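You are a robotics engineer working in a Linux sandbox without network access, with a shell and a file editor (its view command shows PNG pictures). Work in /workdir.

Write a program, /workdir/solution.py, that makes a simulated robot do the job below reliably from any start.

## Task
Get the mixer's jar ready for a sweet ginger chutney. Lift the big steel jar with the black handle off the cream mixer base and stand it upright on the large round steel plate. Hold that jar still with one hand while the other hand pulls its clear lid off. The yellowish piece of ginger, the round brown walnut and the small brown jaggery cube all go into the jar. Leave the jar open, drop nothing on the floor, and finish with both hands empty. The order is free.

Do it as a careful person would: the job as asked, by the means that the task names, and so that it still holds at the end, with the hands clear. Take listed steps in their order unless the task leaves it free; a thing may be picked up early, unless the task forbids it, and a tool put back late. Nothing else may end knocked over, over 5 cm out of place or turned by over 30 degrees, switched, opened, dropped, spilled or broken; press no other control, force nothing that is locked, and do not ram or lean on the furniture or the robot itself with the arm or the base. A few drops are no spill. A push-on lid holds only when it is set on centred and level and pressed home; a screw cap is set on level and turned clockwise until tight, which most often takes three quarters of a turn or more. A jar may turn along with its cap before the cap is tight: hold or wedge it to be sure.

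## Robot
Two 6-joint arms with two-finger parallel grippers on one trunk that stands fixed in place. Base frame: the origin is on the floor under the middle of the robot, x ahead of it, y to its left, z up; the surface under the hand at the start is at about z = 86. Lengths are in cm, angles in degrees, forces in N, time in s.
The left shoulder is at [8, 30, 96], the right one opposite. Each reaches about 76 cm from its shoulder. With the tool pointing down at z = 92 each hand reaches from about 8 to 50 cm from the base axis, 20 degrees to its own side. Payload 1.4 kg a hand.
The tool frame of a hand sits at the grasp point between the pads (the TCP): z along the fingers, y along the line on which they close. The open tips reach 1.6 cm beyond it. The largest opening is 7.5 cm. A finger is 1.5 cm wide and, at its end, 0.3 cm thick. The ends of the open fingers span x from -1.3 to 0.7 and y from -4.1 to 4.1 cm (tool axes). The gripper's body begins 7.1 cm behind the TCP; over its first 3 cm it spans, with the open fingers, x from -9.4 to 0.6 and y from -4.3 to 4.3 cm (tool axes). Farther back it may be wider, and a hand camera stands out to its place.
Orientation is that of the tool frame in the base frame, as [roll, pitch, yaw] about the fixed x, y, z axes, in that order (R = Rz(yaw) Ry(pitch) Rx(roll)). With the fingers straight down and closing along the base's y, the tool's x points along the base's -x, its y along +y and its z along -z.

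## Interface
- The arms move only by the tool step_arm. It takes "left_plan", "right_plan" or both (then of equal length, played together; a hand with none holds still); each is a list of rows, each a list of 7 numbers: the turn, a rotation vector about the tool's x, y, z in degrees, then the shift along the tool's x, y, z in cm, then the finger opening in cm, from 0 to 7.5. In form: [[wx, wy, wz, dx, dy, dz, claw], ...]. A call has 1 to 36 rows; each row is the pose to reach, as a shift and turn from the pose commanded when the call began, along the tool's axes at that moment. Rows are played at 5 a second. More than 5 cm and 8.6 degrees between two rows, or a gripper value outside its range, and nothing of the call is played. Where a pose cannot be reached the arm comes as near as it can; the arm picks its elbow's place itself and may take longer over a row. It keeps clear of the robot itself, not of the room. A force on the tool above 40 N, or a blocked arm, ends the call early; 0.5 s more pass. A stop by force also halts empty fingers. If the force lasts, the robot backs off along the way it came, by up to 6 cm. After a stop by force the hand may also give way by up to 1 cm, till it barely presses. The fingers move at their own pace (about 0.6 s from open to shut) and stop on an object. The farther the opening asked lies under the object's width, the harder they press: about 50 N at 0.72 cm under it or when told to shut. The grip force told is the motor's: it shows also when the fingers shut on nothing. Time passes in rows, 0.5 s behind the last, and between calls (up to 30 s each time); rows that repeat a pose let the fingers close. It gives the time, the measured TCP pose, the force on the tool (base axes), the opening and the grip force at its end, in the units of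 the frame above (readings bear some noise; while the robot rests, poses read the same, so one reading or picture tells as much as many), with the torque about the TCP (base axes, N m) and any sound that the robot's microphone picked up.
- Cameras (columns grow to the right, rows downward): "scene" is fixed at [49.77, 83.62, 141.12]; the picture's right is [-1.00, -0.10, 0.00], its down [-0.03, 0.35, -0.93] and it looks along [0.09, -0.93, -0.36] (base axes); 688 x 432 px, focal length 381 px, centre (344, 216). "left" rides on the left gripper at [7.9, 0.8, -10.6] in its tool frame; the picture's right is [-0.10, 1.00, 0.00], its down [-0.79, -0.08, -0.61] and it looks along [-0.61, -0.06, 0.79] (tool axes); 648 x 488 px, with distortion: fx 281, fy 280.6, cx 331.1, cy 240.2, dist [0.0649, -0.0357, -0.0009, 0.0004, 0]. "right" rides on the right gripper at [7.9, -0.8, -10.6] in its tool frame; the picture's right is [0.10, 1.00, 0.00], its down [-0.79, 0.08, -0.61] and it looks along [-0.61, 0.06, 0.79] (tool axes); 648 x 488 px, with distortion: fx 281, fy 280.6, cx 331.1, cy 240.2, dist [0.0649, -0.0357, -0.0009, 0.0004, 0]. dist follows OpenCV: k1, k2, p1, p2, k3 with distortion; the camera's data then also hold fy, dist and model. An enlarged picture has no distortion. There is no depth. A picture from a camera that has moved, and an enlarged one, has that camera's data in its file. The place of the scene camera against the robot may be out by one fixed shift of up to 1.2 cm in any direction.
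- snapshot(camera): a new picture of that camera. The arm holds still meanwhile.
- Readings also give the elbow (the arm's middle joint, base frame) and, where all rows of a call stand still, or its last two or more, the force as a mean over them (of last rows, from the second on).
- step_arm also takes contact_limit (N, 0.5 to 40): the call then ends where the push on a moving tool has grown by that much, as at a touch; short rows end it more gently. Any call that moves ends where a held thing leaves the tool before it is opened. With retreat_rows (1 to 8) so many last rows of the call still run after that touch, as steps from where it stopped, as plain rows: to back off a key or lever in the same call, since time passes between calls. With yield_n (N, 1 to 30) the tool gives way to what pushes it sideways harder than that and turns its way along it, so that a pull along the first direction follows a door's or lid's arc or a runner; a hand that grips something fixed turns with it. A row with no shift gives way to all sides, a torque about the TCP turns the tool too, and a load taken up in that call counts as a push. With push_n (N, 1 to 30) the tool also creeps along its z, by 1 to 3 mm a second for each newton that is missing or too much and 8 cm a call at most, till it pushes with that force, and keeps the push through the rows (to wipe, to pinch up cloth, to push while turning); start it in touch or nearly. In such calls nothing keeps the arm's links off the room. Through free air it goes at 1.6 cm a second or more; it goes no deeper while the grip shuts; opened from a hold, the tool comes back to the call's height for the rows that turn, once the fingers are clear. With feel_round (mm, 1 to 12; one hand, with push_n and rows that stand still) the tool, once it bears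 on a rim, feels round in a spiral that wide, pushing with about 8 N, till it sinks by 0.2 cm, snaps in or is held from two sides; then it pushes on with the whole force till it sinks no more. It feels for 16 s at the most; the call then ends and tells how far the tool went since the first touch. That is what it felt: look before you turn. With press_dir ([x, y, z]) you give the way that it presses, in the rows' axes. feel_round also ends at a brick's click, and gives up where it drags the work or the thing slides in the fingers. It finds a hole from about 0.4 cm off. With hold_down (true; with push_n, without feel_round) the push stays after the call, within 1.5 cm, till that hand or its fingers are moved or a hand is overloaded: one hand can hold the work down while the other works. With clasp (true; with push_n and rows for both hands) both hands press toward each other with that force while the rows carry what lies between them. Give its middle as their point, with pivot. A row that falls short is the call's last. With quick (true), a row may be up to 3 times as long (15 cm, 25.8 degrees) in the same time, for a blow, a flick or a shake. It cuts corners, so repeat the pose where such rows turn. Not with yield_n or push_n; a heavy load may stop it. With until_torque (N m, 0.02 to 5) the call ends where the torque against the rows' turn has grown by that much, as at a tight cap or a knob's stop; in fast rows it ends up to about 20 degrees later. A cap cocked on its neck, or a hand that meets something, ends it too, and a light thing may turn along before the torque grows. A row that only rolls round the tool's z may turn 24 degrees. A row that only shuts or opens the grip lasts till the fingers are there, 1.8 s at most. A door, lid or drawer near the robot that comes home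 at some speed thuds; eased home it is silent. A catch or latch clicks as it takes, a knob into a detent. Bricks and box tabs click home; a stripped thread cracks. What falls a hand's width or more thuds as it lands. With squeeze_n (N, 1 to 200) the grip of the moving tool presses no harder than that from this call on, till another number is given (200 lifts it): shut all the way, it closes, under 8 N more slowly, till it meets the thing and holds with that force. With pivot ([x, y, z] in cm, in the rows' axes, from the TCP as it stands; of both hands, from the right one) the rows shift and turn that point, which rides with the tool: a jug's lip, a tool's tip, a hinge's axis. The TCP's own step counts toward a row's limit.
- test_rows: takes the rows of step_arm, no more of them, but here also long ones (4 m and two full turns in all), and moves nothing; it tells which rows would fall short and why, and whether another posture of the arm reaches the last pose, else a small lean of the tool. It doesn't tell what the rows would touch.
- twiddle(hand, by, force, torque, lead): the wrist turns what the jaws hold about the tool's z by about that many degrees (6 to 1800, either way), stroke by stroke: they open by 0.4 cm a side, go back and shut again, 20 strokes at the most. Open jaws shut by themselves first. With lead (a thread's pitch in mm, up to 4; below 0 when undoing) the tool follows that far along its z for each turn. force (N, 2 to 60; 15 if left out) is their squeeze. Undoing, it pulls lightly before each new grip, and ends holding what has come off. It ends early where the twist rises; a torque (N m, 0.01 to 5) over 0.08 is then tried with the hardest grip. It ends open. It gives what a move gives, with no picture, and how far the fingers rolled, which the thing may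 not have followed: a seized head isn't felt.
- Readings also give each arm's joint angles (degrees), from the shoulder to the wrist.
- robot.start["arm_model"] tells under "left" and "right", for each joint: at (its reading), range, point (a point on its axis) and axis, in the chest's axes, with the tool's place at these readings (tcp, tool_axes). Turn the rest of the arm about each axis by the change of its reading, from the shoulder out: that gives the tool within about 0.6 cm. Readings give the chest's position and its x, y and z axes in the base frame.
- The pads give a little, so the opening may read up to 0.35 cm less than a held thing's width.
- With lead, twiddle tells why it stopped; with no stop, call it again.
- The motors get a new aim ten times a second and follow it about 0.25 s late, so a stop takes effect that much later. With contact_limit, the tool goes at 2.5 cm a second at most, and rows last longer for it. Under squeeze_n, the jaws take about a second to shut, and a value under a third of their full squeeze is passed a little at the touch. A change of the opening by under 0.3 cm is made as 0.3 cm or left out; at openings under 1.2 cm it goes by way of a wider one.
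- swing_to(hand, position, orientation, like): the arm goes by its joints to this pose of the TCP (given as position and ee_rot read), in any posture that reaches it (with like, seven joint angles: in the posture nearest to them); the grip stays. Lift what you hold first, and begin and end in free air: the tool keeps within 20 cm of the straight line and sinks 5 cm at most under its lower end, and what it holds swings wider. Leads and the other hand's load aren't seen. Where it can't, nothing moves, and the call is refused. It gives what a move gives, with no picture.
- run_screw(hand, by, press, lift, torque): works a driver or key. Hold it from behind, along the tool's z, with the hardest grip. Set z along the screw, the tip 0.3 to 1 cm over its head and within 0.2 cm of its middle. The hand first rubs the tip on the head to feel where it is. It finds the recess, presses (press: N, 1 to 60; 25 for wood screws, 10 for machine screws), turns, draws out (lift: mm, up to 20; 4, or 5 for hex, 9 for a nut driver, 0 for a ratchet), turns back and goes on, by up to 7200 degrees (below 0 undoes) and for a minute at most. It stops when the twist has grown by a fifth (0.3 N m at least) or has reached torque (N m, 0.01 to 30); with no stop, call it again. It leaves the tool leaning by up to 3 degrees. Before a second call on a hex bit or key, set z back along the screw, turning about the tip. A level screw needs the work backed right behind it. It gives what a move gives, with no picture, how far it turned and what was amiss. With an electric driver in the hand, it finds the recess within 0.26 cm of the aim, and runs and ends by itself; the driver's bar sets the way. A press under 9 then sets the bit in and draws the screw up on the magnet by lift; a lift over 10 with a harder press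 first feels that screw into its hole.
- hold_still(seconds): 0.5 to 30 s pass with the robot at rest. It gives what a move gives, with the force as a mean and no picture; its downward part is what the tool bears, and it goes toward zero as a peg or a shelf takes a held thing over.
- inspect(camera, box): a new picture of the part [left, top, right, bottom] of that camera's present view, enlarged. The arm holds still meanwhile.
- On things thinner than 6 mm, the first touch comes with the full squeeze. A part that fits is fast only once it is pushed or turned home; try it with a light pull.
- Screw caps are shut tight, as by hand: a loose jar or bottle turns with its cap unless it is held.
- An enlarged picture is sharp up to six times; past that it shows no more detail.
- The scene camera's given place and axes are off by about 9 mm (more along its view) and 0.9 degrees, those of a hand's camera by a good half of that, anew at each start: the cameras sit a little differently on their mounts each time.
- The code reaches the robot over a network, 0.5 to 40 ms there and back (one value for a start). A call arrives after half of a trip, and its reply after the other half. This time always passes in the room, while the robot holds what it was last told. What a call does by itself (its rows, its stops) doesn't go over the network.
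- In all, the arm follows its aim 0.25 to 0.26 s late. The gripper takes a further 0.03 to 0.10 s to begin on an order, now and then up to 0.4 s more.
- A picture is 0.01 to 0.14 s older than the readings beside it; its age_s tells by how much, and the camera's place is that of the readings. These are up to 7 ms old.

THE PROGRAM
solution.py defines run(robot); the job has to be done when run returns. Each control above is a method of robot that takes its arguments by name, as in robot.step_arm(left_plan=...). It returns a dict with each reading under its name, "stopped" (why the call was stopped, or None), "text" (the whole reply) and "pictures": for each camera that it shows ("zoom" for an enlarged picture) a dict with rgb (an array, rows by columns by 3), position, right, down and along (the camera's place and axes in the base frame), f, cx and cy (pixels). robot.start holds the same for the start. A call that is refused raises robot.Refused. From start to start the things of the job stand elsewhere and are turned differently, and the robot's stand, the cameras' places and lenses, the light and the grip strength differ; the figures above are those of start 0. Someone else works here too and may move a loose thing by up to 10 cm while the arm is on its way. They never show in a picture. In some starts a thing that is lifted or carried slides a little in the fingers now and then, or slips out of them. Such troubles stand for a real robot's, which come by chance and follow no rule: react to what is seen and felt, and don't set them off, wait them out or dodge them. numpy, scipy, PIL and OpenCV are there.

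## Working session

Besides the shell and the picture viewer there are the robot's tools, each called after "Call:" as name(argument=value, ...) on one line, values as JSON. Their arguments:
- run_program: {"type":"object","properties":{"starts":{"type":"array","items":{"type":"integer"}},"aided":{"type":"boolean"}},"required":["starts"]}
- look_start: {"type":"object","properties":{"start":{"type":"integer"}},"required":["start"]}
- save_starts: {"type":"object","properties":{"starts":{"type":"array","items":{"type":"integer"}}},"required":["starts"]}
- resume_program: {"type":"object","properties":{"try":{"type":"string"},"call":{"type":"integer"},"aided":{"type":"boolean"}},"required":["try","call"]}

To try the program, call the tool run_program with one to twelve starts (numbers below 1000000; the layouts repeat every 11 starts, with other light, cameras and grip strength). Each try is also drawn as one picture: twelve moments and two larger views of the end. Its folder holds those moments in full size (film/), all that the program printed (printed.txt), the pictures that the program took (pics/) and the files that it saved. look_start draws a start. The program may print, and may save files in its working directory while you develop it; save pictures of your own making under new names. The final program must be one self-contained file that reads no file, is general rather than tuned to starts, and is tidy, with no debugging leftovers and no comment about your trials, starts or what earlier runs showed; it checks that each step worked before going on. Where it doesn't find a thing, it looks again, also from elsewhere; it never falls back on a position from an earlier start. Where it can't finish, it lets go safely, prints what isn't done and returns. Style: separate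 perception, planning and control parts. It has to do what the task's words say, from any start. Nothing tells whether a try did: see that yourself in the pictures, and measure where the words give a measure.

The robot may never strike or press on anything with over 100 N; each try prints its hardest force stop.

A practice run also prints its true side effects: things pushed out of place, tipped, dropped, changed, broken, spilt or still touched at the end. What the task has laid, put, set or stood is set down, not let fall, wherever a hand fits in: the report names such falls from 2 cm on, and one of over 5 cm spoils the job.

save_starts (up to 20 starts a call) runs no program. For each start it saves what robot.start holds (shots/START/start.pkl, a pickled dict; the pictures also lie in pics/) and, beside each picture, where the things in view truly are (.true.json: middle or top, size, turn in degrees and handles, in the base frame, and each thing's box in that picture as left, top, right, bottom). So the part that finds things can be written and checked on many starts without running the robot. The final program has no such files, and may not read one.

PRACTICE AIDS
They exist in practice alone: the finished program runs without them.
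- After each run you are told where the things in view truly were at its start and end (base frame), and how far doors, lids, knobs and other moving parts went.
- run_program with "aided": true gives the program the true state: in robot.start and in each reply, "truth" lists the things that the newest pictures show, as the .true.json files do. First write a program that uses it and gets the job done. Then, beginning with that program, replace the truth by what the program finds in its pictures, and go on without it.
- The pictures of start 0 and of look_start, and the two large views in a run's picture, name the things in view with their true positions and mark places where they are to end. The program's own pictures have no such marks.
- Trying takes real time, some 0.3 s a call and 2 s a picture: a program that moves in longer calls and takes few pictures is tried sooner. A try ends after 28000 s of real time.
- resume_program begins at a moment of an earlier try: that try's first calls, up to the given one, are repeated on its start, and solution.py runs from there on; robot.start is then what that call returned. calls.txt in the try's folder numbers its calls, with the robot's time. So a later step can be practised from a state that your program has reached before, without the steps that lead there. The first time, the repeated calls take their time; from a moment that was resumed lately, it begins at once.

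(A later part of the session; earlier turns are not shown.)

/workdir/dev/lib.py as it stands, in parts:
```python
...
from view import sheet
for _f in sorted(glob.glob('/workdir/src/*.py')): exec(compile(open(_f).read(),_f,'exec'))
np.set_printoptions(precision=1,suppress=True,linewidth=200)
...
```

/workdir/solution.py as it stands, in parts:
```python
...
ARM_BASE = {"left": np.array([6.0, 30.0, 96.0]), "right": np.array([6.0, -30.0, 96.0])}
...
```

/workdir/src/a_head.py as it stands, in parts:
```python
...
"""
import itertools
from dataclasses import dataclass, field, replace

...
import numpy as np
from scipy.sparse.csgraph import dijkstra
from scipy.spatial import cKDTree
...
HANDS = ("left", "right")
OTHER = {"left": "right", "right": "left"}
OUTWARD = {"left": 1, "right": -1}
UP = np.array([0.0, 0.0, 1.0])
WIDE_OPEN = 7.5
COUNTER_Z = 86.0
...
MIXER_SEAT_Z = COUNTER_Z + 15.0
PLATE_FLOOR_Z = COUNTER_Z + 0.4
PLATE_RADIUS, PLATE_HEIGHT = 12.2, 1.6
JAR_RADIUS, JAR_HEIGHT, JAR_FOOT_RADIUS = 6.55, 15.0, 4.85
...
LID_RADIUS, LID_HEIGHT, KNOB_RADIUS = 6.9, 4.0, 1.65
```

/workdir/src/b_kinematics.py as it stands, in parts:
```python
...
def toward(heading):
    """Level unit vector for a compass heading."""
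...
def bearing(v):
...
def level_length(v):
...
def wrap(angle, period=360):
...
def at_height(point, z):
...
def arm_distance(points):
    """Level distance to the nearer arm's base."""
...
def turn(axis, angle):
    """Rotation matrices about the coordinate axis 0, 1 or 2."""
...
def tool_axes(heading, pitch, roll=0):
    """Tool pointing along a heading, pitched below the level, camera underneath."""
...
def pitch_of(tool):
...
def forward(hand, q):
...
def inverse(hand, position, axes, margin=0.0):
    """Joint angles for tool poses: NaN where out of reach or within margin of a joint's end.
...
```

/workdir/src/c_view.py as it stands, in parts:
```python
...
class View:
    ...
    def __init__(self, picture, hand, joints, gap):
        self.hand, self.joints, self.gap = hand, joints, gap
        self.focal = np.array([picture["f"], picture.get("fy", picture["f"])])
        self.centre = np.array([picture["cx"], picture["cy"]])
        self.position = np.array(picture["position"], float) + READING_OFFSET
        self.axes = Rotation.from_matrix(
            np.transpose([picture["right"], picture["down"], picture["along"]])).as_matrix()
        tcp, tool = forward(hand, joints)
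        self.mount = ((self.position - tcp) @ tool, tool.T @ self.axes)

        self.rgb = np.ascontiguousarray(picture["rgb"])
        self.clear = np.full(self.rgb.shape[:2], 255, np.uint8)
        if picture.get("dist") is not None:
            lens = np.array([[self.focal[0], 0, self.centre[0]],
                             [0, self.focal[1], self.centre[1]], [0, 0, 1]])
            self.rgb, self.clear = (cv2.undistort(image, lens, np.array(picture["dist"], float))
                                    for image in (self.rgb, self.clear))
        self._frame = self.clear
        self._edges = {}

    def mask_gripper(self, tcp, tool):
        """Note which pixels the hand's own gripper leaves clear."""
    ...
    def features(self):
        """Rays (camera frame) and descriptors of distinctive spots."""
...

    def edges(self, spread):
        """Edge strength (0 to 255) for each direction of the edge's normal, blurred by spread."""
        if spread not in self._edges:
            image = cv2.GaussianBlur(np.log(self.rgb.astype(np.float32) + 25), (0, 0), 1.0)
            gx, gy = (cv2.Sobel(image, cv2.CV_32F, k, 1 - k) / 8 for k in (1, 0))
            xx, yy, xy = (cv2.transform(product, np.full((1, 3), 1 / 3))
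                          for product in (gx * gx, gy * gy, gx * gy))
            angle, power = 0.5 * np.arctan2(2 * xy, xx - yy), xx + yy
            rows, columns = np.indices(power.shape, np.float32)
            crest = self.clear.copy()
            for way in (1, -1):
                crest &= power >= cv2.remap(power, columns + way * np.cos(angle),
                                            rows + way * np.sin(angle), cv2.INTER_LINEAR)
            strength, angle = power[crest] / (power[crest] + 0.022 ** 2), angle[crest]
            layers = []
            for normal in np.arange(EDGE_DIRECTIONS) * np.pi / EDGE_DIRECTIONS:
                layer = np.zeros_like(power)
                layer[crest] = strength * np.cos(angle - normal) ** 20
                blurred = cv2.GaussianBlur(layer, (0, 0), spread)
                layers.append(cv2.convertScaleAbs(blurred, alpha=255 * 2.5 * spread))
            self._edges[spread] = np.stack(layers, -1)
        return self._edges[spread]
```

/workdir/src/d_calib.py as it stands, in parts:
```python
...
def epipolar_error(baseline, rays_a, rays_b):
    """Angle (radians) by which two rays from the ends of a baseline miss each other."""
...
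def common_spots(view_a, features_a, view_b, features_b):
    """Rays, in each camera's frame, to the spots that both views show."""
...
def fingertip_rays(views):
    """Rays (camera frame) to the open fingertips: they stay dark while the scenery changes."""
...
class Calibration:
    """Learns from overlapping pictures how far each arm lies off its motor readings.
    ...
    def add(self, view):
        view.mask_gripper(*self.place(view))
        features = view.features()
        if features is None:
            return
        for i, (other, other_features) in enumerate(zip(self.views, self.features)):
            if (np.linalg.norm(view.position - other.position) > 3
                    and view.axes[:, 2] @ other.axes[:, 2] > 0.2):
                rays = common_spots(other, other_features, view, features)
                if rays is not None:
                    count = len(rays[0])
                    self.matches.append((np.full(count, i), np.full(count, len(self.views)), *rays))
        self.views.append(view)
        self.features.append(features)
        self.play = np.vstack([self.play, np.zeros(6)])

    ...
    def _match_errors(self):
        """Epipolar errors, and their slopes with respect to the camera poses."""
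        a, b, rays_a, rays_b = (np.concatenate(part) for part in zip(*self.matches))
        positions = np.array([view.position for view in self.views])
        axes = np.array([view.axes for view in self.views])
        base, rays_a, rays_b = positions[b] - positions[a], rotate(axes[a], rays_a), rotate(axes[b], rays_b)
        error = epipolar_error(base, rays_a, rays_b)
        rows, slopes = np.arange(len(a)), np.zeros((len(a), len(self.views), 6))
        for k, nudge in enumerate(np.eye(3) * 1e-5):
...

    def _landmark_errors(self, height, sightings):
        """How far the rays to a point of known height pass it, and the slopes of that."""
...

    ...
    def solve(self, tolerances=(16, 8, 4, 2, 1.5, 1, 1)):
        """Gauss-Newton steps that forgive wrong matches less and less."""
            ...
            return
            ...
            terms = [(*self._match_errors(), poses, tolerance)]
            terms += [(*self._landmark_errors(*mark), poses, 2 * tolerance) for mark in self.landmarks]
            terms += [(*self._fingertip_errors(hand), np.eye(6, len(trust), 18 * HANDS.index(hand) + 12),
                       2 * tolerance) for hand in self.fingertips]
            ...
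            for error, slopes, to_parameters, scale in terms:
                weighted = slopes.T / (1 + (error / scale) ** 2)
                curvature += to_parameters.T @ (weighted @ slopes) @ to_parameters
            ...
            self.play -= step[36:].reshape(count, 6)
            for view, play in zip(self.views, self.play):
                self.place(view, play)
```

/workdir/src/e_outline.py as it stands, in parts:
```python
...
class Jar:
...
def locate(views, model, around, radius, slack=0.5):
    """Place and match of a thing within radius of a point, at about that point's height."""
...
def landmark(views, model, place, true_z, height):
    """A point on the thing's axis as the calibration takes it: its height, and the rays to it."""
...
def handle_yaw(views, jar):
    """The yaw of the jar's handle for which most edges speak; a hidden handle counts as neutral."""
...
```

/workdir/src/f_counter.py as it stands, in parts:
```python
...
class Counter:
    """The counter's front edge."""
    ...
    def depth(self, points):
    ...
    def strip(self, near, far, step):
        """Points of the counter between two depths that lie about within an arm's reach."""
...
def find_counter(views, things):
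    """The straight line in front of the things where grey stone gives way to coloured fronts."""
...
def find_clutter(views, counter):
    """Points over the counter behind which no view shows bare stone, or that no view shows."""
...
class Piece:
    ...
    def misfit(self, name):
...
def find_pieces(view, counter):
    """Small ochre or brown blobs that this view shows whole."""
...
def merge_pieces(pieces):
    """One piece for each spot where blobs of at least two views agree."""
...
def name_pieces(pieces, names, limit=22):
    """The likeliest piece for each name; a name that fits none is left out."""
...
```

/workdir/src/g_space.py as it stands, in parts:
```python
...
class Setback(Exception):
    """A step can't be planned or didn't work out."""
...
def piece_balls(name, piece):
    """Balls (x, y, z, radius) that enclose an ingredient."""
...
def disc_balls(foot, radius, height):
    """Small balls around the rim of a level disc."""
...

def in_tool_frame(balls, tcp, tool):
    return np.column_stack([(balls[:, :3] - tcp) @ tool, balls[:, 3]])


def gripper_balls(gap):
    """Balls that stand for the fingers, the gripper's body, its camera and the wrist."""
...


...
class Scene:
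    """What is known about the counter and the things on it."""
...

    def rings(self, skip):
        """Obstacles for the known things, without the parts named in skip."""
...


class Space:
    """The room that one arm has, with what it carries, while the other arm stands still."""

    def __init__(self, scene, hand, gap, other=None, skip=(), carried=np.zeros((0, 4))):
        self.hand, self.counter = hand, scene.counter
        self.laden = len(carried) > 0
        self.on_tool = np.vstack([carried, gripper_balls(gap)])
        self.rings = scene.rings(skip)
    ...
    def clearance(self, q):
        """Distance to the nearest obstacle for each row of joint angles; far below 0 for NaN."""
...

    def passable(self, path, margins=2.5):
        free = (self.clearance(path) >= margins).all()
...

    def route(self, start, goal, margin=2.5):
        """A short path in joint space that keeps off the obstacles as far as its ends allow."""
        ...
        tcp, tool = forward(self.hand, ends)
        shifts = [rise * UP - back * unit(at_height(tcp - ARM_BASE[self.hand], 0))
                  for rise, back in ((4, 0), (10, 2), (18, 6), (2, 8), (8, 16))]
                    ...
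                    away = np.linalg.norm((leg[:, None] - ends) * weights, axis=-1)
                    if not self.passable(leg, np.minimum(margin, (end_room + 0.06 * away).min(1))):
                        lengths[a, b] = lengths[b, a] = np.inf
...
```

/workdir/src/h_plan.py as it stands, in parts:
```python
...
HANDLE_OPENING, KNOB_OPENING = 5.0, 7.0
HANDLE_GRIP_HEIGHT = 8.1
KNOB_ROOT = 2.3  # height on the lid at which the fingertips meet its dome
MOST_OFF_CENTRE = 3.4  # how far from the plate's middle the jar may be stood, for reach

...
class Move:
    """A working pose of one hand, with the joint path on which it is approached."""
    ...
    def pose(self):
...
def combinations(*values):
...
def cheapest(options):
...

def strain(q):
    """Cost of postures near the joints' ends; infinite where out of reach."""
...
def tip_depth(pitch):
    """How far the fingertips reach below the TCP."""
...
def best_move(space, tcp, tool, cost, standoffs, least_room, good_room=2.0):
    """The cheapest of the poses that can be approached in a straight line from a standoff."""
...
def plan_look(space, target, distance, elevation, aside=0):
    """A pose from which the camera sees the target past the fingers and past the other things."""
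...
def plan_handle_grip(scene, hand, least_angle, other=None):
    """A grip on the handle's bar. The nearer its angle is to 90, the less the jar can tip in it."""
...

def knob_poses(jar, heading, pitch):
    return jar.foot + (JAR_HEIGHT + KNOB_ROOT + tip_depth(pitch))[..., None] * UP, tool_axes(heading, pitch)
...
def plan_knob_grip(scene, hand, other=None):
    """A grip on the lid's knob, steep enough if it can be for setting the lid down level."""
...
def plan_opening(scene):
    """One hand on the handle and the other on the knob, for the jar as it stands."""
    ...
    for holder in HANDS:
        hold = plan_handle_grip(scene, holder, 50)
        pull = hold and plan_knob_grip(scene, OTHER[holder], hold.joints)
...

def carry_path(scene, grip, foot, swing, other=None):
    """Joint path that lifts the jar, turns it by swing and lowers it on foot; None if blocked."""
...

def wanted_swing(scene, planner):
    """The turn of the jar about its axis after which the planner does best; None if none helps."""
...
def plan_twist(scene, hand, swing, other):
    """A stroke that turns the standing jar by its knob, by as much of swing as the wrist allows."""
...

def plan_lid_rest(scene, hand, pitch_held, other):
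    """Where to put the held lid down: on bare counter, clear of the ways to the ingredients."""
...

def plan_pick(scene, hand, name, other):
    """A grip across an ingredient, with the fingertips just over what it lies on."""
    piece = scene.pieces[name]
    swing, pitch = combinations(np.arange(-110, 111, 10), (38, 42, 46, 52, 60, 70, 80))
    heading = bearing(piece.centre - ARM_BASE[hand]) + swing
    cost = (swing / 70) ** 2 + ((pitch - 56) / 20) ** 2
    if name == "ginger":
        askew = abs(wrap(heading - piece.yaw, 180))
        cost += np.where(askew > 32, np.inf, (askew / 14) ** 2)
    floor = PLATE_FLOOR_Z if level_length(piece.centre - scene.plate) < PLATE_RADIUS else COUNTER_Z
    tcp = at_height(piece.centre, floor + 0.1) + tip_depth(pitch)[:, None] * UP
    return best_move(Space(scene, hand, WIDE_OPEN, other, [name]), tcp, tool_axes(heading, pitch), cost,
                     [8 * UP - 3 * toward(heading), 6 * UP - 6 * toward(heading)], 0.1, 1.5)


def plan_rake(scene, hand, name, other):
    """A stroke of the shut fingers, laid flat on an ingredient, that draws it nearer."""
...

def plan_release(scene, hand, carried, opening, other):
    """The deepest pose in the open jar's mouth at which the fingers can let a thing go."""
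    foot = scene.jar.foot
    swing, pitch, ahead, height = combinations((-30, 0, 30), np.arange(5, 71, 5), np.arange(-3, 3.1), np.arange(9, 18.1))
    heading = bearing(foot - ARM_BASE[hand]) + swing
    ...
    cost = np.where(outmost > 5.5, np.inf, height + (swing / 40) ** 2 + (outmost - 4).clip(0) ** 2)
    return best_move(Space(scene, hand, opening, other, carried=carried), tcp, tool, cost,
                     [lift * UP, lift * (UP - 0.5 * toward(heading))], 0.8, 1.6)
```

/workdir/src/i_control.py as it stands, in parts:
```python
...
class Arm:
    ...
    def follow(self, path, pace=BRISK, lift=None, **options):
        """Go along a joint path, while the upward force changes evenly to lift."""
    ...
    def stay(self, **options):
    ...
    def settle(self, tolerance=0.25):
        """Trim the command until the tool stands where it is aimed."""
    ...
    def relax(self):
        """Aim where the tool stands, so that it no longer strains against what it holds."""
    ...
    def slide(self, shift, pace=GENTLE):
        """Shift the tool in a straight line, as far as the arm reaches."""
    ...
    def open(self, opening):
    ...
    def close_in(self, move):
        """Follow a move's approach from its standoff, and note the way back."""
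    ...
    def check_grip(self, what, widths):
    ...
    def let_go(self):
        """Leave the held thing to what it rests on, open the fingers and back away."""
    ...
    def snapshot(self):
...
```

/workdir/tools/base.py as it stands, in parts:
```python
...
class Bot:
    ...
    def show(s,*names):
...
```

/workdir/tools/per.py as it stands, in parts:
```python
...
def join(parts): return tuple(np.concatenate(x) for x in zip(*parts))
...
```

```bash
cd /workdir && python - <<'E'
def sub(f,a,b,n=1):
    s=open(f).read(); assert s.count(a)>=1,(f,a); s=s.replace(a,b); open(f,'w').write(s)
def cut(f,a,b,new):
    s=open(f).read(); i=s.index(a); j=s.index(b,i) if b else len(s); open(f,'w').write(s[:i]+new+s[j:])
f='src/g_space.py'
cut(f,'def in_tool_frame','def gripper_balls','''class Load:
    """A thing in a hand, in the frame of the tool that took it up."""

    def __init__(self, name, foot, balls, pose):
        tcp, tool = pose
        self.name, self.foot, self.pitch = name, (foot - tcp) @ tool, pitch_of(tool)
        self.balls = np.column_stack([(balls[:, :3] - tcp) @ tool, balls[:, 3]])
        self.radius = (level_length(balls[:, :3] - foot) + balls[:, 3]).max()


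def jar_load(jar, pose):
    circles = (JAR_FOOT_RADIUS, 0), (6.1, 4), (6.4, 9), (LID_RADIUS, JAR_HEIGHT)
    return Load("jar", jar.foot, np.vstack([disc_balls(jar.foot, *circle) for circle in circles]), pose)


''')
sub(f,'''skip=(), carried=np.zeros((0, 4))):
        self.hand, self.counter = hand, scene.counter
        self.laden = len(carried) > 0
''','''skip=(), load=None):
        self.hand, self.counter, self.load = hand, scene.counter, load
        carried = load.balls if load else np.zeros((0, 4))
        if load:
            skip = [*skip, load.name] + ["handle", "lid"] * (load.name == "jar")
''')
cut(f,'    def passable','    def route','''    def passable(self, path, margins, least_depth=0.0):
        """Whether a path keeps its margins and, with a load, stays over the counter."""
        if (self.clearance(path) < margins).any():
            return False
        return not self.load or self.counter.depth(forward(self.hand, path)[0]).min() > least_depth

''')
sub(f,'''        shifts = [rise * UP''','''        least_depth = min(2, self.counter.depth(tcp).min() - 1)
        shifts = [rise * UP''')
sub(f,"(end_room + 0.06 * away).min(1))):","(end_room + 0.06 * away).min(1)), least_depth):")
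f='src/h_plan.py'
cut(f,'def carry_path','def wanted_swing','''def carry_path(scene, grip, foot, swing):
    """Joint path that lifts the jar, turns it by swing and brings it over foot; None if blocked."""
    start, (tcp, tool) = scene.jar.foot, grip.pose
    high = (start[2] if scene.jar.seated else foot[2]) + HOVER
    feet = np.vstack([np.linspace(start, at_height(start, high), 5), at_height(np.linspace(start, foot, 25), high),
                      np.linspace(at_height(foot, high), foot + HOVER * UP, 12)])
    turns = turn(2, np.r_[np.zeros(5), np.linspace(0, swing, 25), np.full(12, swing)])
    path = inverse(grip.hand, feet + turns @ (tcp - start), turns @ tool, 3)
    space = Space(scene, grip.hand, 2, load=jar_load(scene.jar, grip.pose))
    return path if np.isfinite(path).all() and space.passable(path[4:], 0.6, -10) else None


@dataclass
class Transfer:
    hand: str
    rise: np.ndarray  # joint path straight up
    carry: np.ndarray  # joint path on to HOVER above the goal
    goal: Jar


def plan_transfer(scene, grips):
    """Which of the grips takes the jar to where on the plate, so that it can be opened there."""
    inward = bearing(sum(ARM_BASE.values()) / 2 - scene.plate)
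    swings, best, least_cost = np.arange(-165, 181, 15.0), None, np.inf
    for share, angle in ((0, 0), (0.5, -22), (0.5, 22), (1, -22), (1, 22), (1, 100), (1, -100)):
        if least_cost < 4 + 2.4 * share ** 2:
            break
        foot = at_height(scene.plate, PLATE_FLOOR_Z) + share * MOST_OFF_CENTRE * toward(inward + angle)
        goals = [replace(scene.jar, foot=foot, yaw=scene.jar.yaw + swing, seated=False) for swing in swings]
        openings = [plan_opening(replace(scene, jar=goal)) for goal in goals]
        direct = np.array([opening.cost if opening else 60 for opening in openings])
        after_turning = (direct + 12 + abs(wrap(swings - swings[:, None])) / 45).min(1)
        cost = np.minimum(direct, after_turning) + 2.4 * share ** 2 + (swings / 90) ** 2
        for grip in grips:
            tcp, tool = grip.pose
            ends = inverse(grip.hand, foot + turn(2, swings) @ (tcp - scene.jar.foot), turn(2, swings) @ tool, 5)
            total = cost + grip.cost + strain(ends)
            for i in np.argsort(total):
                path = carry_path(scene, grip, foot, swings[i]) if total[i] < least_cost else None
                if path is not None:
                    best, least_cost = Transfer(grip.hand, path[:5], path[5:], goals[i]), total[i]
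    return best


''')
sub(f,"MOST_OFF_CENTRE = 3.4","HOVER = 4.5  # how far over its seat or the plate the jar is carried\nMOST_OFF_CENTRE = 3.4")
cut(f,'def plan_lid_rest','def plan_pick','''def plan_rest(scene, hand, load, other):
    """Where to put a held thing down: on bare counter, clear of the ways to the ingredients."""
    spots = scene.counter.strip(load.radius + 2, 26, 2)
    in_the_way = np.vstack([scene.clutter, scene.doubtful, disc_balls(scene.plate, 13, 0)[:, :3],
                            disc_balls(scene.mixer, 13, 0)[:, :3], [scene.plate, scene.mixer]])
    room = cKDTree(in_the_way[:, :2]).query(spots[:, :2])[0] - max(load.radius, 6)
    for piece in scene.pieces.values():
        base = min(ARM_BASE.values(), key=lambda base: level_length(piece.centre - base))
        length = max(8, level_length(piece.centre - base) - 45)
        lane = piece.centre + np.linspace(0, length, 12)[:, None] * toward(bearing(base - piece.centre))
        room = np.minimum(room, level_length(spots[:, None] - lane).min(1) - load.radius - 5)
    index, pitch = combinations(np.flatnonzero(room > 1), np.unique(np.maximum(load.pitch, (0, 36, 42))))
    spots, room = spots[index.astype(int)], room[index.astype(int)]
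    heading = bearing(spots - ARM_BASE[hand])
    cost = (((pitch - load.pitch) / 15) ** 2 + ((5 - room).clip(0) / 2) ** 2 + level_length(spots - scene.jar.foot) / 25
            + ((12 - scene.counter.depth(spots)).clip(0) / 3) ** 2)
    return best_move(Space(scene, hand, KNOB_OPENING, other, load=load),
                     spots - tool_axes(heading, load.pitch) @ load.foot, tool_axes(heading, pitch), cost,
                     [7 * UP, 7 * UP - 3 * toward(heading)], 0.2, 1.2)


''')
cut(f,'def plan_pick','def plan_rake','''def plan_pick(scene, hand, name, other):
    """A grip across an ingredient, with the fingertips just over what it lies on."""
    piece = scene.pieces[name]
    swing, pitch, short = combinations(np.arange(-110, 111, 10), (38, 42, 46, 52, 60, 70, 80), (0, 0.6, 1.2))
    heading = bearing(piece.centre - ARM_BASE[hand]) + swing
    cost = (swing / 70) ** 2 + ((pitch - 56) / 20) ** 2 + 3 * short ** 2
    if name == "ginger":
        askew = abs(wrap(heading - piece.yaw, 180))
        cost += np.where(askew > 32, np.inf, (askew / 14) ** 2)
    floor = PLATE_FLOOR_Z if level_length(piece.centre - scene.plate) < PLATE_RADIUS else COUNTER_Z
    tcp = at_height(piece.centre, floor + 0.1) + tip_depth(pitch)[:, None] * UP - short[:, None] * toward(heading)
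    return best_move(Space(scene, hand, WIDE_OPEN, other, [name]), tcp, tool_axes(heading, pitch), cost,
                     [8 * UP - 2 * toward(heading), 7 * UP - 4 * toward(heading), 6 * UP - 6 * toward(heading)], 0.1, 1.5)


''')
sub(f,"def plan_release(scene, hand, carried, opening, other):","def plan_release(scene, hand, load, opening, other):")
sub(f,"    foot = scene.jar.foot\n    swing, pitch, ahead","    foot, carried = scene.jar.foot, load.balls\n    swing, pitch, ahead")
sub(f,"other, carried=carried)","other, load=load)")
sub(f,'''def strain(q):''','''def required(plan, purpose):
    if plan is None:
        raise Setback(f"found no way to {purpose}")
    return plan


def strain(q):''')
sub(f,'''def knob_poses(''','''def plan_carrying_grips(scene):
    return list(filter(None, (plan_handle_grip(scene, hand, CARRYING_ANGLE) for hand in HANDS)))


def knob_poses(''')
sub(f,"plan_handle_grip(scene, holder, 50)","plan_handle_grip(scene, holder, HOLDING_ANGLE)")
sub(f,"HANDLE_GRIP_HEIGHT = 8.1\n","HANDLE_GRIP_HEIGHT = 8.1\nCARRYING_ANGLE, HOLDING_ANGLE = 70, 50  # least angle between the fingers and the handle's plane\n")
f='src/e_outline.py'
open(f,'a').write('''

def find_jar(views, guesses, radius, least_match):
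    """The jar, as that of the guesses which fits best within radius; None if none fits."""
    found = [locate(views, jar.outline, at_height(jar.foot, MIXER_SEAT_Z if jar.seated else PLATE_FLOOR_Z), radius)
             for jar in guesses]
    (foot, match), jar = max(zip(found, guesses), key=lambda option: option[0][1])
    return replace(jar, foot=foot) if match > least_match else None


def find_plate(views, around, radius, least_match):
    place, match = locate(views, plate_outline, at_height(around, COUNTER_Z), radius)
    return place if match > least_match else None
''')
E
cat > src/j_job.py <<'E'

# ======================================================================================
# The job: keeping track of the scene
# ======================================================================================

# Joint angles of the left arm for looking round, drawn in and high up; the first is its rest.
LOOKOUTS = np.array([[0, -17, 81, 80, 0, 0], [40, -12, 76, 84, 0, 0], [45, 5, 65, 70, -35, 35],
                     [0, -23, 112, 33, 6, -36], [0, 5, 58, 82, 0, 40], [-40, -17, 81, 80, 0, 0],
                     [-53, 6, 60, 80, 26, -36], [-15, 5, 70, 78, -20, 10]], float)
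WORKSPACE_MIDDLE, WORKSPACE_RADIUS = np.array([30.0, 0.0, COUNTER_Z]), 80
ROUGH_MATCH, GOOD_MATCH = 0.28, 0.38


def lookouts(hand):
    return LOOKOUTS * [OUTWARD[hand], 1, 1, 1, OUTWARD[hand], OUTWARD[hand]]


class Scout:
    """Moves the arms through free space, and keeps the scene up to date with their cameras."""

    def __init__(self, robot):
        self.calibration, self.scene = Calibration(), None
        readings = dict(robot.start)
        self.arms = {hand: Arm(robot, hand, self.calibration, readings) for hand in HANDS}
        self.wide_views, self.jar_views = [], []

    def other(self, arm):
        return self.arms[OTHER[arm.hand]].joints

    def space(self, arm):
        return Space(self.scene, arm.hand, arm.gap, self.other(arm), load=arm.load)

    def go(self, arm, joints):
        if abs(joints - arm.aim).max() > 0.05:
            arm.follow(self.space(arm).route(arm.aim, joints), STEADY if arm.load else BRISK)

    def rest(self, arm):
        self.go(arm, lookouts(arm.hand)[0])

    def picture(self, arm):
        view = arm.snapshot()
        self.calibration.add(view)
        self.calibration.solve((6, 2, 1))
        return view

    def look(self, arm, target, distance, elevation, aside=0):
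        """A list with a view of the target, or an empty one if this arm can get none."""
        arm.open(WIDE_OPEN)
        lookout = plan_look(self.space(arm), target, distance, elevation, aside)
        if lookout is None:
            return []
        self.go(arm, lookout.joints)
        return [self.picture(arm)]

    def look_with(self, hands, target, distance, elevation, asides=(0,)):
        views = []
        for arm in map(self.arms.get, hands):
            for aside in asides:
                views += self.look(arm, target, distance, elevation, aside)
            self.rest(arm)
        return views

    def look_round(self):
        views = []
        for arm in self.arms.values():
            if self.scene:
                self.rest(arm)
            else:
                arm.follow(np.linspace(arm.aim, lookouts(arm.hand)[0], 20))
        for arm in self.arms.values():
            arm.open(WIDE_OPEN)
            for joints in np.roll(lookouts(arm.hand), -1, axis=0):
                arm.follow(np.linspace(arm.aim, joints, 20))
                views.append(arm.snapshot())
                self.calibration.add(views[-1])
            rays = fingertip_rays(views[-len(LOOKOUTS):])
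            if rays is not None:
                self.calibration.fingertips[arm.hand] = (views[-1].mount, rays)
        self.calibration.solve()
        return views

    def survey(self):
        """Find the counter and the things on it, and calibrate the arms on the jar and the plate."""
        views = self.look_round()
        jar = find_jar(views, [Jar(WORKSPACE_MIDDLE)], WORKSPACE_RADIUS, ROUGH_MATCH)
        plate = find_plate(views, WORKSPACE_MIDDLE, WORKSPACE_RADIUS, ROUGH_MATCH)
        if jar is None or plate is None:
            raise Setback("the jar or the plate isn't to be seen")
        for _ in range(2):
            self.calibration.landmarks = [landmark(views, jar.outline, jar.foot, MIXER_SEAT_Z, 9),
                                          landmark(views, plate_outline, plate, COUNTER_Z, PLATE_HEIGHT)]
            self.calibration.solve((8, 4, 2, 1, 1))
            jar, plate = find_jar(views, [jar], 3, 0), find_plate(views, plate, 3, 0)
        self.scene = Scene(find_counter(views, [jar.foot, plate]), at_height(jar.foot, COUNTER_Z), plate, jar)
        self.wide_views = views
        self.map_counter(views, INGREDIENT_LOOKS)

    def map_counter(self, views, names):
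        """Note which of the named ingredients these views show, and what else stands about."""
        scene = self.scene
        blobs = [piece for view in views for piece in find_pieces(view, scene.counter)]
        scene.pieces = name_pieces(merge_pieces(blobs), names)
        all_views = self.wide_views + [view for view in views if view not in self.wide_views]
        scene.clutter, scene.doubtful = map(scene.unexplained, find_clutter(all_views, scene.counter))

    def sweep(self, names):
        """Look over the whole counter within reach."""
        spots, views = self.scene.counter.strip(13, 13, 22), []
        for arm in self.arms.values():
            for spot in spots[level_length(spots - ARM_BASE[arm.hand]) < arm_distance(spots) + 8]:
                views += self.look(arm, spot, 36, 48)
            self.rest(arm)
        self.map_counter(views, names)

    def find_jar(self, lid_in_doubt=False):
        """Look at the jar from both sides, or all round if it isn't about where it was."""
        scene = self.scene
        guesses = [replace(scene.jar, lidded=lidded) for lidded in (True, False)
                   if lid_in_doubt or lidded == scene.jar.lidded]
        views = self.look_with(HANDS, scene.jar.foot + 9 * UP, 32, 30, (-20, 20))
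        jar = find_jar(views, guesses, 12, GOOD_MATCH) if views else None
        if jar is None:
            views = self.look_round()
            guesses = [replace(guess, seated=seated) for guess in guesses for seated in (True, False)]
            jar = find_jar(views, guesses, 45, GOOD_MATCH)
        if jar is None:
            raise Setback("the jar isn't to be seen standing upright")
        self.jar_views, scene.jar = views, replace(jar, yaw=handle_yaw(views, jar))
        if jar.seated:
            scene.mixer = at_height(jar.foot, COUNTER_Z)

    def sight_jar(self, arm):
        """Put the jar's place right by what this hand sees from where it is."""
        view = self.picture(arm)
        jar = find_jar([view], [self.scene.jar], 1.5, ROUGH_MATCH)
        if jar is None:
            raise Setback("the jar isn't where it was")
        self.scene.jar = replace(jar, yaw=handle_yaw(self.jar_views + [view], jar))

    def check_jar(self, hand):
        """Look with a free hand whether the jar is still in its place; note its new one if not."""
        jar = self.scene.jar
        for asides in ((0,), (-25, 25)):
            views = self.look_with([hand], jar.foot + 9 * UP, 38, 30, asides)
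            found = find_jar(views, [jar], 12, ROUGH_MATCH) if views else None
            if found and level_length(found.foot - jar.foot) < 1.2:
                return True
        self.scene.jar = required(found, "see the jar")
        return False

    def check_plate(self, hands):
        """Look with free hands where the plate is, and tell whether it is about where it was."""
        plate = self.scene.plate
        for asides in ((0,), (-25, 25)):
            views = self.look_with(hands, plate, 38, 38, asides)
            found = find_plate(views, plate, 12, ROUGH_MATCH) if views else None
            if found is not None and level_length(found - plate) < 1.5:
                break
        self.scene.plate = required(found, "see the plate")
        return level_length(found - plate) < 1.5

    def sight_piece(self, name, views):
        """Put an ingredient's place right by these views; False if they don't show it."""
        scene = self.scene
        blobs = [piece for view in views for piece in find_pieces(view, scene.counter)
                 if level_length(piece.centre - scene.pieces[name].centre) < 14]
        found = name_pieces(merge_pieces(blobs) if len(views) > 1 else blobs, list(scene.pieces))
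        scene.pieces.update(found)
        return name in found

    def find_piece(self, name, names):
        """Look at an ingredient from close by; search the counter first if its place isn't known."""
        for search in (None, self.sweep, lambda names: self.map_counter(self.look_round(), names)):
            if search:
                search(names)
            if name in self.scene.pieces:
                centre = self.scene.pieces[name].centre
                arm = self.arms[min(HANDS, key=lambda hand: level_length(centre - ARM_BASE[hand]))]
                if self.sight_piece(name, self.look(arm, centre, 24, 52)):
                    return
                self.rest(arm)
        raise Setback(f"the {name} isn't to be seen")


# ======================================================================================
# The job: its steps
# ======================================================================================

JAR_WEIGHT, LID_WEIGHT = 4.2, 0.5
HANDLE_WIDTHS, KNOB_WIDTHS, PIECE_WIDTHS = (1.0, 2.3), (2.4, 4.0), (0.6, 6.2)
LIGHT_SQUEEZE = 15
HARDEST_PULL = 34
TRIES = 5


class Job:
    def __init__(self, robot):
        self.scout = Scout(robot)
        self.arms = self.scout.arms
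        self.to_add = list(INGREDIENT_LOOKS)
        self.checked = False

    @property
    def scene(self):
        return self.scout.scene

    def approach(self, arm, planner, sight, opening):
        """Go to the planned standoff, look and plan anew until both agree; then close in."""
        move = planner()
        for _ in range(3):
            arm.open(WIDE_OPEN)
            self.scout.go(arm, move.approach[0])
            sight(arm)
            move = planner()
            if np.linalg.norm(forward(arm.hand, move.approach[0])[0] - arm.pose[0]) < 5:
                break
        self.scout.go(arm, move.approach[0])
        arm.open(opening)
        arm.settle()
        arm.close_in(move)

    def take_handle(self, arm, least_angle):
        def planner():
            return required(plan_handle_grip(self.scene, arm.hand, least_angle, self.scout.other(arm)),
                            "grip the handle")

        self.approach(arm, planner, self.scout.sight_jar, HANDLE_OPENING)
        arm.grip("handle", HANDLE_WIDTHS)
        arm.relax()

    def turn_jar_for(self, planner):
        """Turn the standing jar by its knob until the planner finds a way."""
        for _ in range(8):
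            if planner(self.scene):
                return
            self.twist_jar(required(wanted_swing(self.scene, planner), "get at the handle"))
            self.scout.find_jar()
        raise Setback("the handle can't be turned within reach")

    def twist_jar(self, swing):
        def stroke(arms):
            return required(cheapest(plan_twist(self.scene, arm.hand, swing, self.scout.other(arm))
                                     for arm in arms), "turn the jar")

        arm = self.arms[stroke(self.arms.values()).grip.hand]
        self.approach(arm, lambda: stroke([arm]).grip, self.scout.sight_jar, KNOB_OPENING)
        arm.grip("knob", KNOB_WIDTHS)
        twist = stroke([arm])
        arm.follow(twist.path, STEADY)
        self.scene.jar.yaw += twist.amount
        arm.let_go()
        self.scout.rest(arm)

    def move_jar(self):
        scout, scene = self.scout, self.scene
        scout.find_jar()
        self.turn_jar_for(lambda scene: cheapest(plan_carrying_grips(scene)))
        scout.check_plate(HANDS)
        arm = self.arms[required(plan_transfer(scene, plan_carrying_grips(scene)), "carry the jar").hand]
        self.take_handle(arm, CARRYING_ANGLE)
        load = jar_load(scene.jar, arm.pose)
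        arm.lift_point = load.foot + 7 * UP @ arm.pose[1]
        for _ in range(3):
            transfer = required(plan_transfer(scene, [Move(arm.hand, arm.aim[None], 0)]), "carry the jar")
            arm.load = load
            arm.stay(lift=JAR_WEIGHT + LID_WEIGHT * scene.jar.lidded)
            arm.follow(transfer.rise, GENTLE)
            arm.settle(0.6)
            arm.check_grip("handle", HANDLE_WIDTHS)
            scene.jar = replace(transfer.goal, foot=transfer.goal.foot + HOVER * UP)
            arm.follow(transfer.carry, STEADY)
            if scout.check_plate([OTHER[arm.hand]]):
                break
        arm.check_grip("handle", HANDLE_WIDTHS)
        arm.settle(0.4)
        arm.slide(-HOVER * UP)
        scene.jar = transfer.goal
        arm.let_go()
        scout.rest(arm)

    def pull_apart(self, holder, puller):
        """Pull harder step by step, while the holding hand bears down, until the lid comes free."""
        knob = puller.pose[0]
        holder.lift_point, puller.lift_point = (knob - holder.pose[0]) @ holder.pose[1], np.zeros(3)
        apart = knob[2] - holder.pose[0][2]
        for force in np.arange(3, HARDEST_PULL, 1.5):
            holder.stay(lift=min(0, JAR_WEIGHT - force))
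            puller.stay(lift=force)
            puller.check_grip("knob", KNOB_WIDTHS)
            if puller.pose[0][2] - holder.pose[0][2] > apart + 2.5:
                return
        raise Setback("the lid doesn't come off")

    def open_jar(self):
        scout, scene = self.scout, self.scene
        scout.sweep(self.to_add)
        scout.find_jar(lid_in_doubt=True)
        if not (scene.jar.lidded and scene.jar_on_plate()):
            return
        self.turn_jar_for(plan_opening)
        opening = plan_opening(scene)
        holder, puller = self.arms[opening.hold.hand], self.arms[opening.pull.hand]
        self.take_handle(holder, HOLDING_ANGLE)
        self.approach(puller, lambda: required(plan_knob_grip(scene, puller.hand, holder.joints), "grip the knob"),
                      scout.sight_jar, KNOB_OPENING)
        puller.grip("knob", KNOB_WIDTHS)
        puller.relax()
        foot = scene.jar.foot + JAR_HEIGHT * UP
        lid = Load("lid", foot, disc_balls(foot, LID_RADIUS, 0), puller.pose)
        self.pull_apart(holder, puller)
        puller.load, scene.jar.lidded = lid, False
        puller.relax()
        puller.stay(lift=LID_WEIGHT)
        holder.stay(lift=0.0)
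        self.put_down(puller)
        scout.rest(puller)
        holder.let_go()
        scout.rest(holder)
        scout.find_jar(lid_in_doubt=True)

    def put_down(self, arm):
        """Set what the hand holds on a free spot of the counter."""
        load = arm.load
        move = required(plan_rest(self.scene, arm.hand, load, self.scout.other(arm)), f"put the {load.name} down")
        self.scout.go(arm, move.approach[0])
        arm.settle(0.4)
        arm.close_in(move)
        tcp, tool = move.pose
        foot = at_height(tcp + tool @ load.foot, COUNTER_Z)
        if load.name == "lid":
            self.scene.lid = foot
            arm.stay(lift=-2.0, squeeze_n=4)
        elif load.name == "jar":
            self.scene.jar = replace(self.scene.jar, foot=foot, yaw=bearing(tcp - foot), seated=False)
        arm.let_go()

    def sight_piece(self, arm, name):
        if not self.scout.sight_piece(name, [self.scout.picture(arm)]):
            raise Setback(f"the {name} isn't where it was")

    def rake(self, name):
        """Draw an ingredient that lies too far away for a grip towards the robot."""
        stroke = required(cheapest(plan_rake(self.scene, arm.hand, name, self.scout.other(arm))
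                                   for arm in self.arms.values()), f"reach the {name}")
        arm = self.arms[stroke.grip.hand]
        arm.open(0.0)
        self.scout.go(arm, stroke.grip.approach[0])
        arm.settle()
        arm.close_in(stroke.grip)
        arm.follow(stroke.path, GENTLE)
        self.scene.pieces[name].centre += 0.7 * at_height(arm.pose[0] - stroke.grip.pose[0], 0)
        arm.let_go()

    def add(self, name):
        scout, scene = self.scout, self.scene

        def pick(arms):
            return cheapest(plan_pick(scene, arm.hand, name, scout.other(arm)) for arm in arms)

        scout.find_piece(name, self.to_add)
        for _ in range(4):
            if pick(self.arms.values()):
                break
            self.rake(name)
            scout.find_piece(name, self.to_add)
        arm = self.arms[required(pick(self.arms.values()), f"grip the {name}").hand]
        scout.rest(self.arms[OTHER[arm.hand]])
        self.approach(arm, lambda: required(pick([arm]), f"grip the {name}"),
                      lambda arm: self.sight_piece(arm, name), WIDE_OPEN)
        arm.grip(name, PIECE_WIDTHS, LIGHT_SQUEEZE)
        piece = scene.pieces[name]
        arm.load = Load(name, at_height(piece.centre, COUNTER_Z), piece_balls(name, piece), arm.pose)
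        arm.slide(arm.pose[1] @ arm.way_out)
        for _ in range(3):
            arm.check_grip(name, PIECE_WIDTHS)
            arm.opening = arm.gap + 1.2
            release = required(plan_release(scene, arm.hand, arm.load, arm.opening, scout.other(arm)),
                               "reach into the jar")
            scout.go(arm, release.approach[0])
            if scout.check_jar(OTHER[arm.hand]):
                break
        arm.settle()
        arm.close_in(release)
        arm.check_grip(name, PIECE_WIDTHS)
        arm.let_go()
        self.to_add.remove(name)
        del scene.pieces[name]

    def check(self):
        """See that the jar stands open on the plate and that no ingredient lies about."""
        self.scout.sweep(INGREDIENT_LOOKS)
        self.scout.find_jar(lid_in_doubt=True)
        self.scout.check_plate(HANDS)
        self.to_add = list(self.scene.pieces)
        self.checked = True

    def open_steps(self):
        """What is still to do, in order, by the words for it."""
        scene = self.scene
        if scene is None:
            return {"find the jar and the plate": self.scout.survey}
        steps = {}
        if not scene.jar_on_plate():
            steps["stand the jar on the plate"] = self.move_jar
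        if scene.jar.lidded:
            steps["pull the lid off"] = self.open_jar
        reach = {name: arm_distance(piece.centre) for name, piece in scene.pieces.items()}
        for name in sorted(self.to_add, key=lambda name: reach.get(name, np.inf)):
            steps[f"put the {name} into the jar"] = functools.partial(self.add, name)
        if steps:
            self.checked = False
        return steps or ({} if self.checked else {"check the result": self.check})

    def clear_hands(self):
        """Put down what is held, let go and draw both arms back."""
        for arm in sorted(self.arms.values(), key=lambda arm: -arm.lift):
            for _ in range(2):
                try:
                    if arm.load and arm.gap > 0.5:
                        self.put_down(arm)
                    arm.let_go()
                    if self.scene:
                        self.scout.rest(arm)
                    break
                except Setback as setback:
                    print(f"Trouble in clearing the {arm.hand} hand: {setback}.")

    def run(self):
        tries = collections.Counter()
        while steps := self.open_steps():
            ready = list(steps) if self.scene and self.scene.jar_on_plate() and not self.scene.jar.lidded else list(steps)[:1]
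            words = min(ready, key=lambda words: tries[words] // 2)
            if tries[words] >= TRIES:
                break
            tries[words] += 1
            try:
                steps[words]()
            except Setback as setback:
                print(f"Setback in trying to {words}: {setback}.")
                self.clear_hands()
        self.clear_hands()
        print(f"Not done: {'; '.join(steps)}." if steps else "Done: the jar stands open on the plate, with all in it.")


def run(robot):
    Job(robot).run()
E
python - <<'E'
def sub(f,a,b,n=1):
    s=open(f).read(); assert s.count(a)>=1,(f,a); s=s.replace(a,b); open(f,'w').write(s)
sub('src/a_head.py','import itertools\n','import collections\nimport functools\nimport itertools\n')
sub('src/g_space.py','''    def rings(self, skip):''','''    def jar_on_plate(self):
        return not self.jar.seated and level_length(self.jar.foot - self.plate) < 5.5

    def unexplained(self, points):
        """Those of the points that belong to none of the known things."""
        known = [(self.mixer, 17), (self.plate, 15)] + [(piece.centre, 6) for piece in self.pieces.values()]
        known += [(self.lid, 10)] * (self.lid is not None)
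        return points[np.all([level_length(points - place) > radius for place, radius in known], axis=0)]

    def rings(self, skip):''')
sub('src/d_calib.py','''            for view, play in zip(self.views, self.play):
                self.place(view, play)
''','''            for view, play in zip(self.views, self.play):
                self.place(view, play)
        for view, play in zip(self.views, self.play):
            view.mask_gripper(*self.place(view, play))
''')
sub('src/d_calib.py',"for mark in self.landmarks]","for mark in self.landmarks\n                      if len(mark[1]) > 1]")
E
cat > dev/ed.py <<'E'
import os
os.chdir('/workdir/src')
import glob
def _f(k): return glob.glob(f'/workdir/src/{k}_*.py')[0] if len(k)==1 else k
def sub(k,a,b):
    f=_f(k); s=open(f).read(); assert s.count(a)>=1,(f,a); open(f,'w').write(s.replace(a,b))
def cut(k,a,b,new):
    f=_f(k); s=open(f).read(); i=s.index(a); j=s.index(b,i) if b else len(s); open(f,'w').write(s[:i]+new+s[j:])
E
```

```text
(no output)
```

```bash
cd /workdir/dev && python - <<'E'
from ed import *
cut('c','    def edges(self, spread):',None,'''    @functools.lru_cache(maxsize=40)
    def edges(self, spread):
        """Edge strength (0 to 255) for each direction of the edge's normal, blurred by spread."""
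        image = cv2.GaussianBlur(np.log(self.rgb.astype(np.float32) + 25), (0, 0), 1.0)
        gx, gy = (cv2.Sobel(image, cv2.CV_32F, k, 1 - k) / 8 for k in (1, 0))
        xx, yy, xy = (cv2.transform(product, np.full((1, 3), 1 / 3)) for product in (gx * gx, gy * gy, gx * gy))
        angle, power = 0.5 * np.arctan2(2 * xy, xx - yy), xx + yy
        rows, columns = np.indices(power.shape, np.float32)
        crest = self.clear.copy()
        for way in (1, -1):
            crest &= power >= cv2.remap(power, columns + way * np.cos(angle),
                                        rows + way * np.sin(angle), cv2.INTER_LINEAR)
        strength, angle = power[crest] / (power[crest] + 0.022 ** 2), angle[crest]
        layers = []
        for normal in np.arange(EDGE_DIRECTIONS) * np.pi / EDGE_DIRECTIONS:
            layer = np.zeros_like(power)
            layer[crest] = strength * np.cos(angle - normal) ** 20
            blurred = cv2.GaussianBlur(layer, (0, 0), spread)
            layers.append(cv2.convertScaleAbs(blurred, alpha=255 * 2.5 * spread))
        return np.stack(layers, -1)
''')
sub('c','        self._edges = {}\n','')
sub('a','from scipy.sparse.csgraph','from scipy import sparse\nfrom scipy.sparse.csgraph')
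cut('d','        rows, slopes = np.arange(len(a))','    def _landmark_errors','''        slopes = np.zeros((len(a), 2, 6))
        for k, nudge in enumerate(np.eye(3) * 1e-5):
            slopes[:, 1, k] = epipolar_error(base + nudge, rays_a, rays_b) - error
            slopes[:, 0, k] = -slopes[:, 1, k]
            slopes[:, 0, 3 + k] = epipolar_error(base, rays_a + np.cross(nudge, rays_a), rays_b) - error
            slopes[:, 1, 3 + k] = epipolar_error(base, rays_a, rays_b + np.cross(nudge, rays_b)) - error
        cells = np.arange(len(a)).repeat(12), (6 * np.column_stack([a, b])[..., None] + np.arange(6)).ravel()
        slopes = sparse.csr_matrix((slopes.ravel() / 1e-5, cells), (len(a), 6 * len(self.views)))
        return error / self.RAY_NOISE, slopes / self.RAY_NOISE

''')
sub('d',"weighted = slopes.T / (1 + (error / scale) ** 2)","weighted = slopes.T @ sparse.diags(1 / (1 + (error / scale) ** 2))")
sub('d','''        for i, (other, other_features) in enumerate(zip(self.views, self.features)):
            if (np.linalg.norm(view.position - other.position) > 3
                    and view.axes[:, 2] @ other.axes[:, 2] > 0.2):
                rays = common_spots(other, other_features, view, features)
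                if rays is not None:
                    count = len(rays[0])
                    self.matches.append((np.full(count, i), np.full(count, len(self.views)), *rays))
''','''        likeness = np.array([view.axes[:, 2] @ other.axes[:, 2] for other in self.views])
        distance = np.array([np.linalg.norm(view.position - other.position) for other in self.views])
        partners = [i for i in np.argsort(distance / 150 - likeness) if distance[i] > 3 and likeness[i] > 0.2]
        for i in partners[:15]:
            rays = common_spots(self.views[i], self.features[i], view, features)
            if rays is not None:
                count = len(rays[0])
                self.matches.append((np.full(count, i), np.full(count, len(self.views)), *rays))
''')
E
cat > /workdir/dev/wrap.py <<'E'


# ---- development recorder (not part of the final program)
import pickle as _pickle, time as _time
np.set_printoptions(precision=1, suppress=True, linewidth=200)
_T = {}; _lines = []; _REC = [None]
def _log(*a): _lines.append(f'{len(_REC[0].log)-1:3d} ' + ' '.join(map(str, a)))
class _Rec:
    def __init__(s, robot):
        s._r = robot; s.Refused = robot.Refused; s.start = robot.start; s.log = [('start', {}, s._pack(robot.start))]
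    def _pack(s, r):
        for t in r.get('truth') or []: _T[t['name']] = t
        r = dict(r); r['pictures'] = {k: {**p, 'rgb': cv2.imencode('.png', np.ascontiguousarray(p['rgb']))[1]} for k, p in (r.get('pictures') or {}).items()}; return r
    def __getattr__(s, name):
        def call(**kw):
            r = getattr(s._r, name)(**kw); s.log.append((name, kw, s._pack(r)))
            extra = [l for l in r['text'].split('\n') if name == 'step_arm' and not l.startswith(('left_', 'right_', 'chest', 'time_s', 'left joints', 'right joints'))]
            if extra: _log('  !!', extra)
            return r
        return call
def _desc(p, R): return f'{p} hd {bearing(R[:, 2]):.0f} p {pitch_of(R):.0f}'
def _after(owner, name, show):
    f = owner[name] if isinstance(owner, dict) else getattr(owner, name)
    def g(*a, **k):
        r = f(*a, **k); t = show(r, *a, **k); t and _log(t); return r
    owner.__setitem__(name, g) if isinstance(owner, dict) else setattr(owner, name, g)
def _before(owner, name, show):
    f = getattr(owner, name)
    def g(*a, **k):
        _log(show(*a, **k)); return f(*a, **k)
    setattr(owner, name, g)
def _tj():
    t = _T.get('big mixer jar')
    return t and f"true {np.array(t['centre']) - 2.55 * toward(t['yaw']) - 7.5 * UP} {t['yaw']} tilt {t['tilt']}"
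def _tp(n): t = _T.get(n); return t and f"true {t['centre']} {t['yaw']}"
def _jar(r, s, *a, **k): j = s.scene.jar; return f'  jar {j.foot} {j.yaw:.0f} lid {int(j.lidded)} {_tj()}'
_after(globals(), 'locate', lambda r, v, m, *a, **k: f"    loc {'plate' if m is plate_outline else 'lidded' if m.__self__.lidded else 'open'} n{len(v)} {r[0]} m {r[1]:.2f}")
_after(Scout, 'find_jar', _jar); _after(Scout, 'sight_jar', _jar)
_after(Scout, 'check_plate', lambda r, s, *a: f"  plate {s.scene.plate} {r} {_tp('steel plate')}")
_after(Scout, 'map_counter', lambda r, s, v, n: f"  map n{len(v)} " + ' '.join(f'{k[0]}{p.centre[:2]} f{p.misfit(k):.0f} t{p.trust:.1f}' for k, p in s.scene.pieces.items()) + f' clutter {len(s.scene.clutter)} {len(s.scene.doubtful)}')
_after(Scout, 'sight_piece', lambda r, s, n, v: f"  piece {r} {(p := s.scene.pieces[n]).centre} {p.yaw:.0f} f{p.misfit(n):.0f} {_tp(n)}")
_after(Arm, 'close_in', lambda r, a, m: f'  in {a.hand[0]} {_desc(*m.pose)} err {a.pose[0] - m.pose[0]} trim {a._trim} c {m.cost:.1f}')
_before(Arm, 'check_grip', lambda a, w, *_: f'    gap {w} {a.gap} z {a.pose[0][2]:.1f} lift {a.lift}')
_before(Arm, 'let_go', lambda a: f'  let_go {a.hand[0]} {a.pose[0]} err {a.pose[0] - forward(a.hand, a.aim)[0]}')
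for _n in ('move_jar', 'twist_jar', 'open_jar', 'put_down', 'rake', 'add', 'check', 'clear_hands'):
    _before(Job, _n, lambda j, *a, _n=_n: f'{_n.upper()} {[x for x in a if isinstance(x, (str, float))]} cpu {_time.process_time():.0f}')
_print = print
def print(*a): _log('>>', *a); _print(*a)
_run = run
def run(robot):
    rec = _REC[0] = _Rec(robot)
    try: _run(rec)
    finally:
        open('trace.txt', 'w').write('\n'.join(_lines) + '\n')
        if not getattr(robot, 'replay', 0): _pickle.dump(rec.log, open('rec.pkl', 'wb'))
E
cd /workdir; cat > dev/build.sh <<'E'
#!/bin/sh
cd /workdir; python - "$@" <<'P'
import glob,sys
s='\n\n\n'.join(open(f).read().strip('\n') for f in sorted(glob.glob('src/*.py')))+'\n'
if 'final' not in sys.argv: s+=open('dev/wrap.py').read()
open('solution.py','w').write(s); compile(s,'solution.py','exec')
P
E
chmod +x dev/build.sh; dev/build.sh; python -c "import solution"; python -m pyflakes solution.py 2>&1 | head; df -h . | tail -1
```

```text
python3.13: No module named pyflakes
/dev/vda        252G  2.6G   79G   4% /
```

Call:
run_program(starts=[12], aided=true)

```text
start 12: the program ran to its end; ended at 787 s after 404 calls; force stops 0; side effects: none; picture: runs/016_start12/film.png
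truly, at the start (base frame, cm): big mixer jar middle [66.8, -16.5, 108.5], turned 119.0 degrees; steel plate middle [59.4, 8.4, 86.8], turned 179.0 degrees; ginger middle [56.3, 38.7, 87.1], turned 136.0 degrees; walnut middle [58.2, 30.4, 87.5], turned -26.0 degrees; jaggery cube middle [65.3, 25.1, 87.1], turned -128.0 degrees; mixer grinder middle [68.2, -18.6, 94.2], turned 119.0 degrees; spice top drawer middle [63.5, -32.2, 66.4], slid to 0.0 (shut 0.0, open 40.0); plate top drawer middle [63.4, 23.8, 63.1], slid to 0.0 (shut 0.0, open 40.0); mixer grinder cord middle [76.8, -19.0, 86.9]; steel tumbler middle [79.7, 37.1, 90.3], turned 179.0 degrees; lime middle [76.4, 49.7, 87.8], turned -58.0 degrees; big mixer jar lid middle [68.0, -18.7, 118.0], turned 119.0 degrees; mixer speed knob middle [78.1, -13.1, 91.9], turned to -60.0 degrees (shut -60.0, open 60.0); lime middle [76.0, 55.2, 88.0], turned -46.0 degrees
truly, at the end (base frame, cm): big mixer jar middle [57.0, 9.4, 93.9], turned 150.0 degrees; steel plate middle [59.4, 8.4, 86.8], turned 179.0 degrees; ginger middle [56.3, 38.7, 87.1], turned 136.0 degrees; walnut middle [58.2, 30.4, 87.5], turned -26.0 degrees; jaggery cube middle [65.3, 25.1, 87.1], turned -128.0 degrees; big mixer jar lid middle [59.2, 8.1, 103.4], turned 150.0 degrees; mixer grinder middle [68.2, -18.6, 94.2], turned 119.0 degrees
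truly, parts that move: spice top drawer slides from 0 (shut) to 400 (open) mm: 0 at the start, 0 to 0 on the way, 0 at the end; plate top drawer slides from 0 (shut) to 400 (open) mm: 0 at the start, 0 to 0 on the way, 0 at the end; mixer speed knob turns from -60 (shut) to 60 (open) degrees: -60 at the start, -60 to -60 on the way, -60 at the end
Setback in trying to pull the lid off: found no way to grip the handle.
Setback in trying to pull the lid off: found no way to grip the handle.
Setback in trying to pull the lid off: the jar isn't to be seen standing upright.
Setback in trying to pull the lid off: the jar isn't to be seen standing upright.
Setback in trying to pull the lid off: the jar isn't to be seen standing upright.
Not done: pull the lid off; put the ginger into the jar; put the walnut into the jar; put the jaggery cube into the jar.
```

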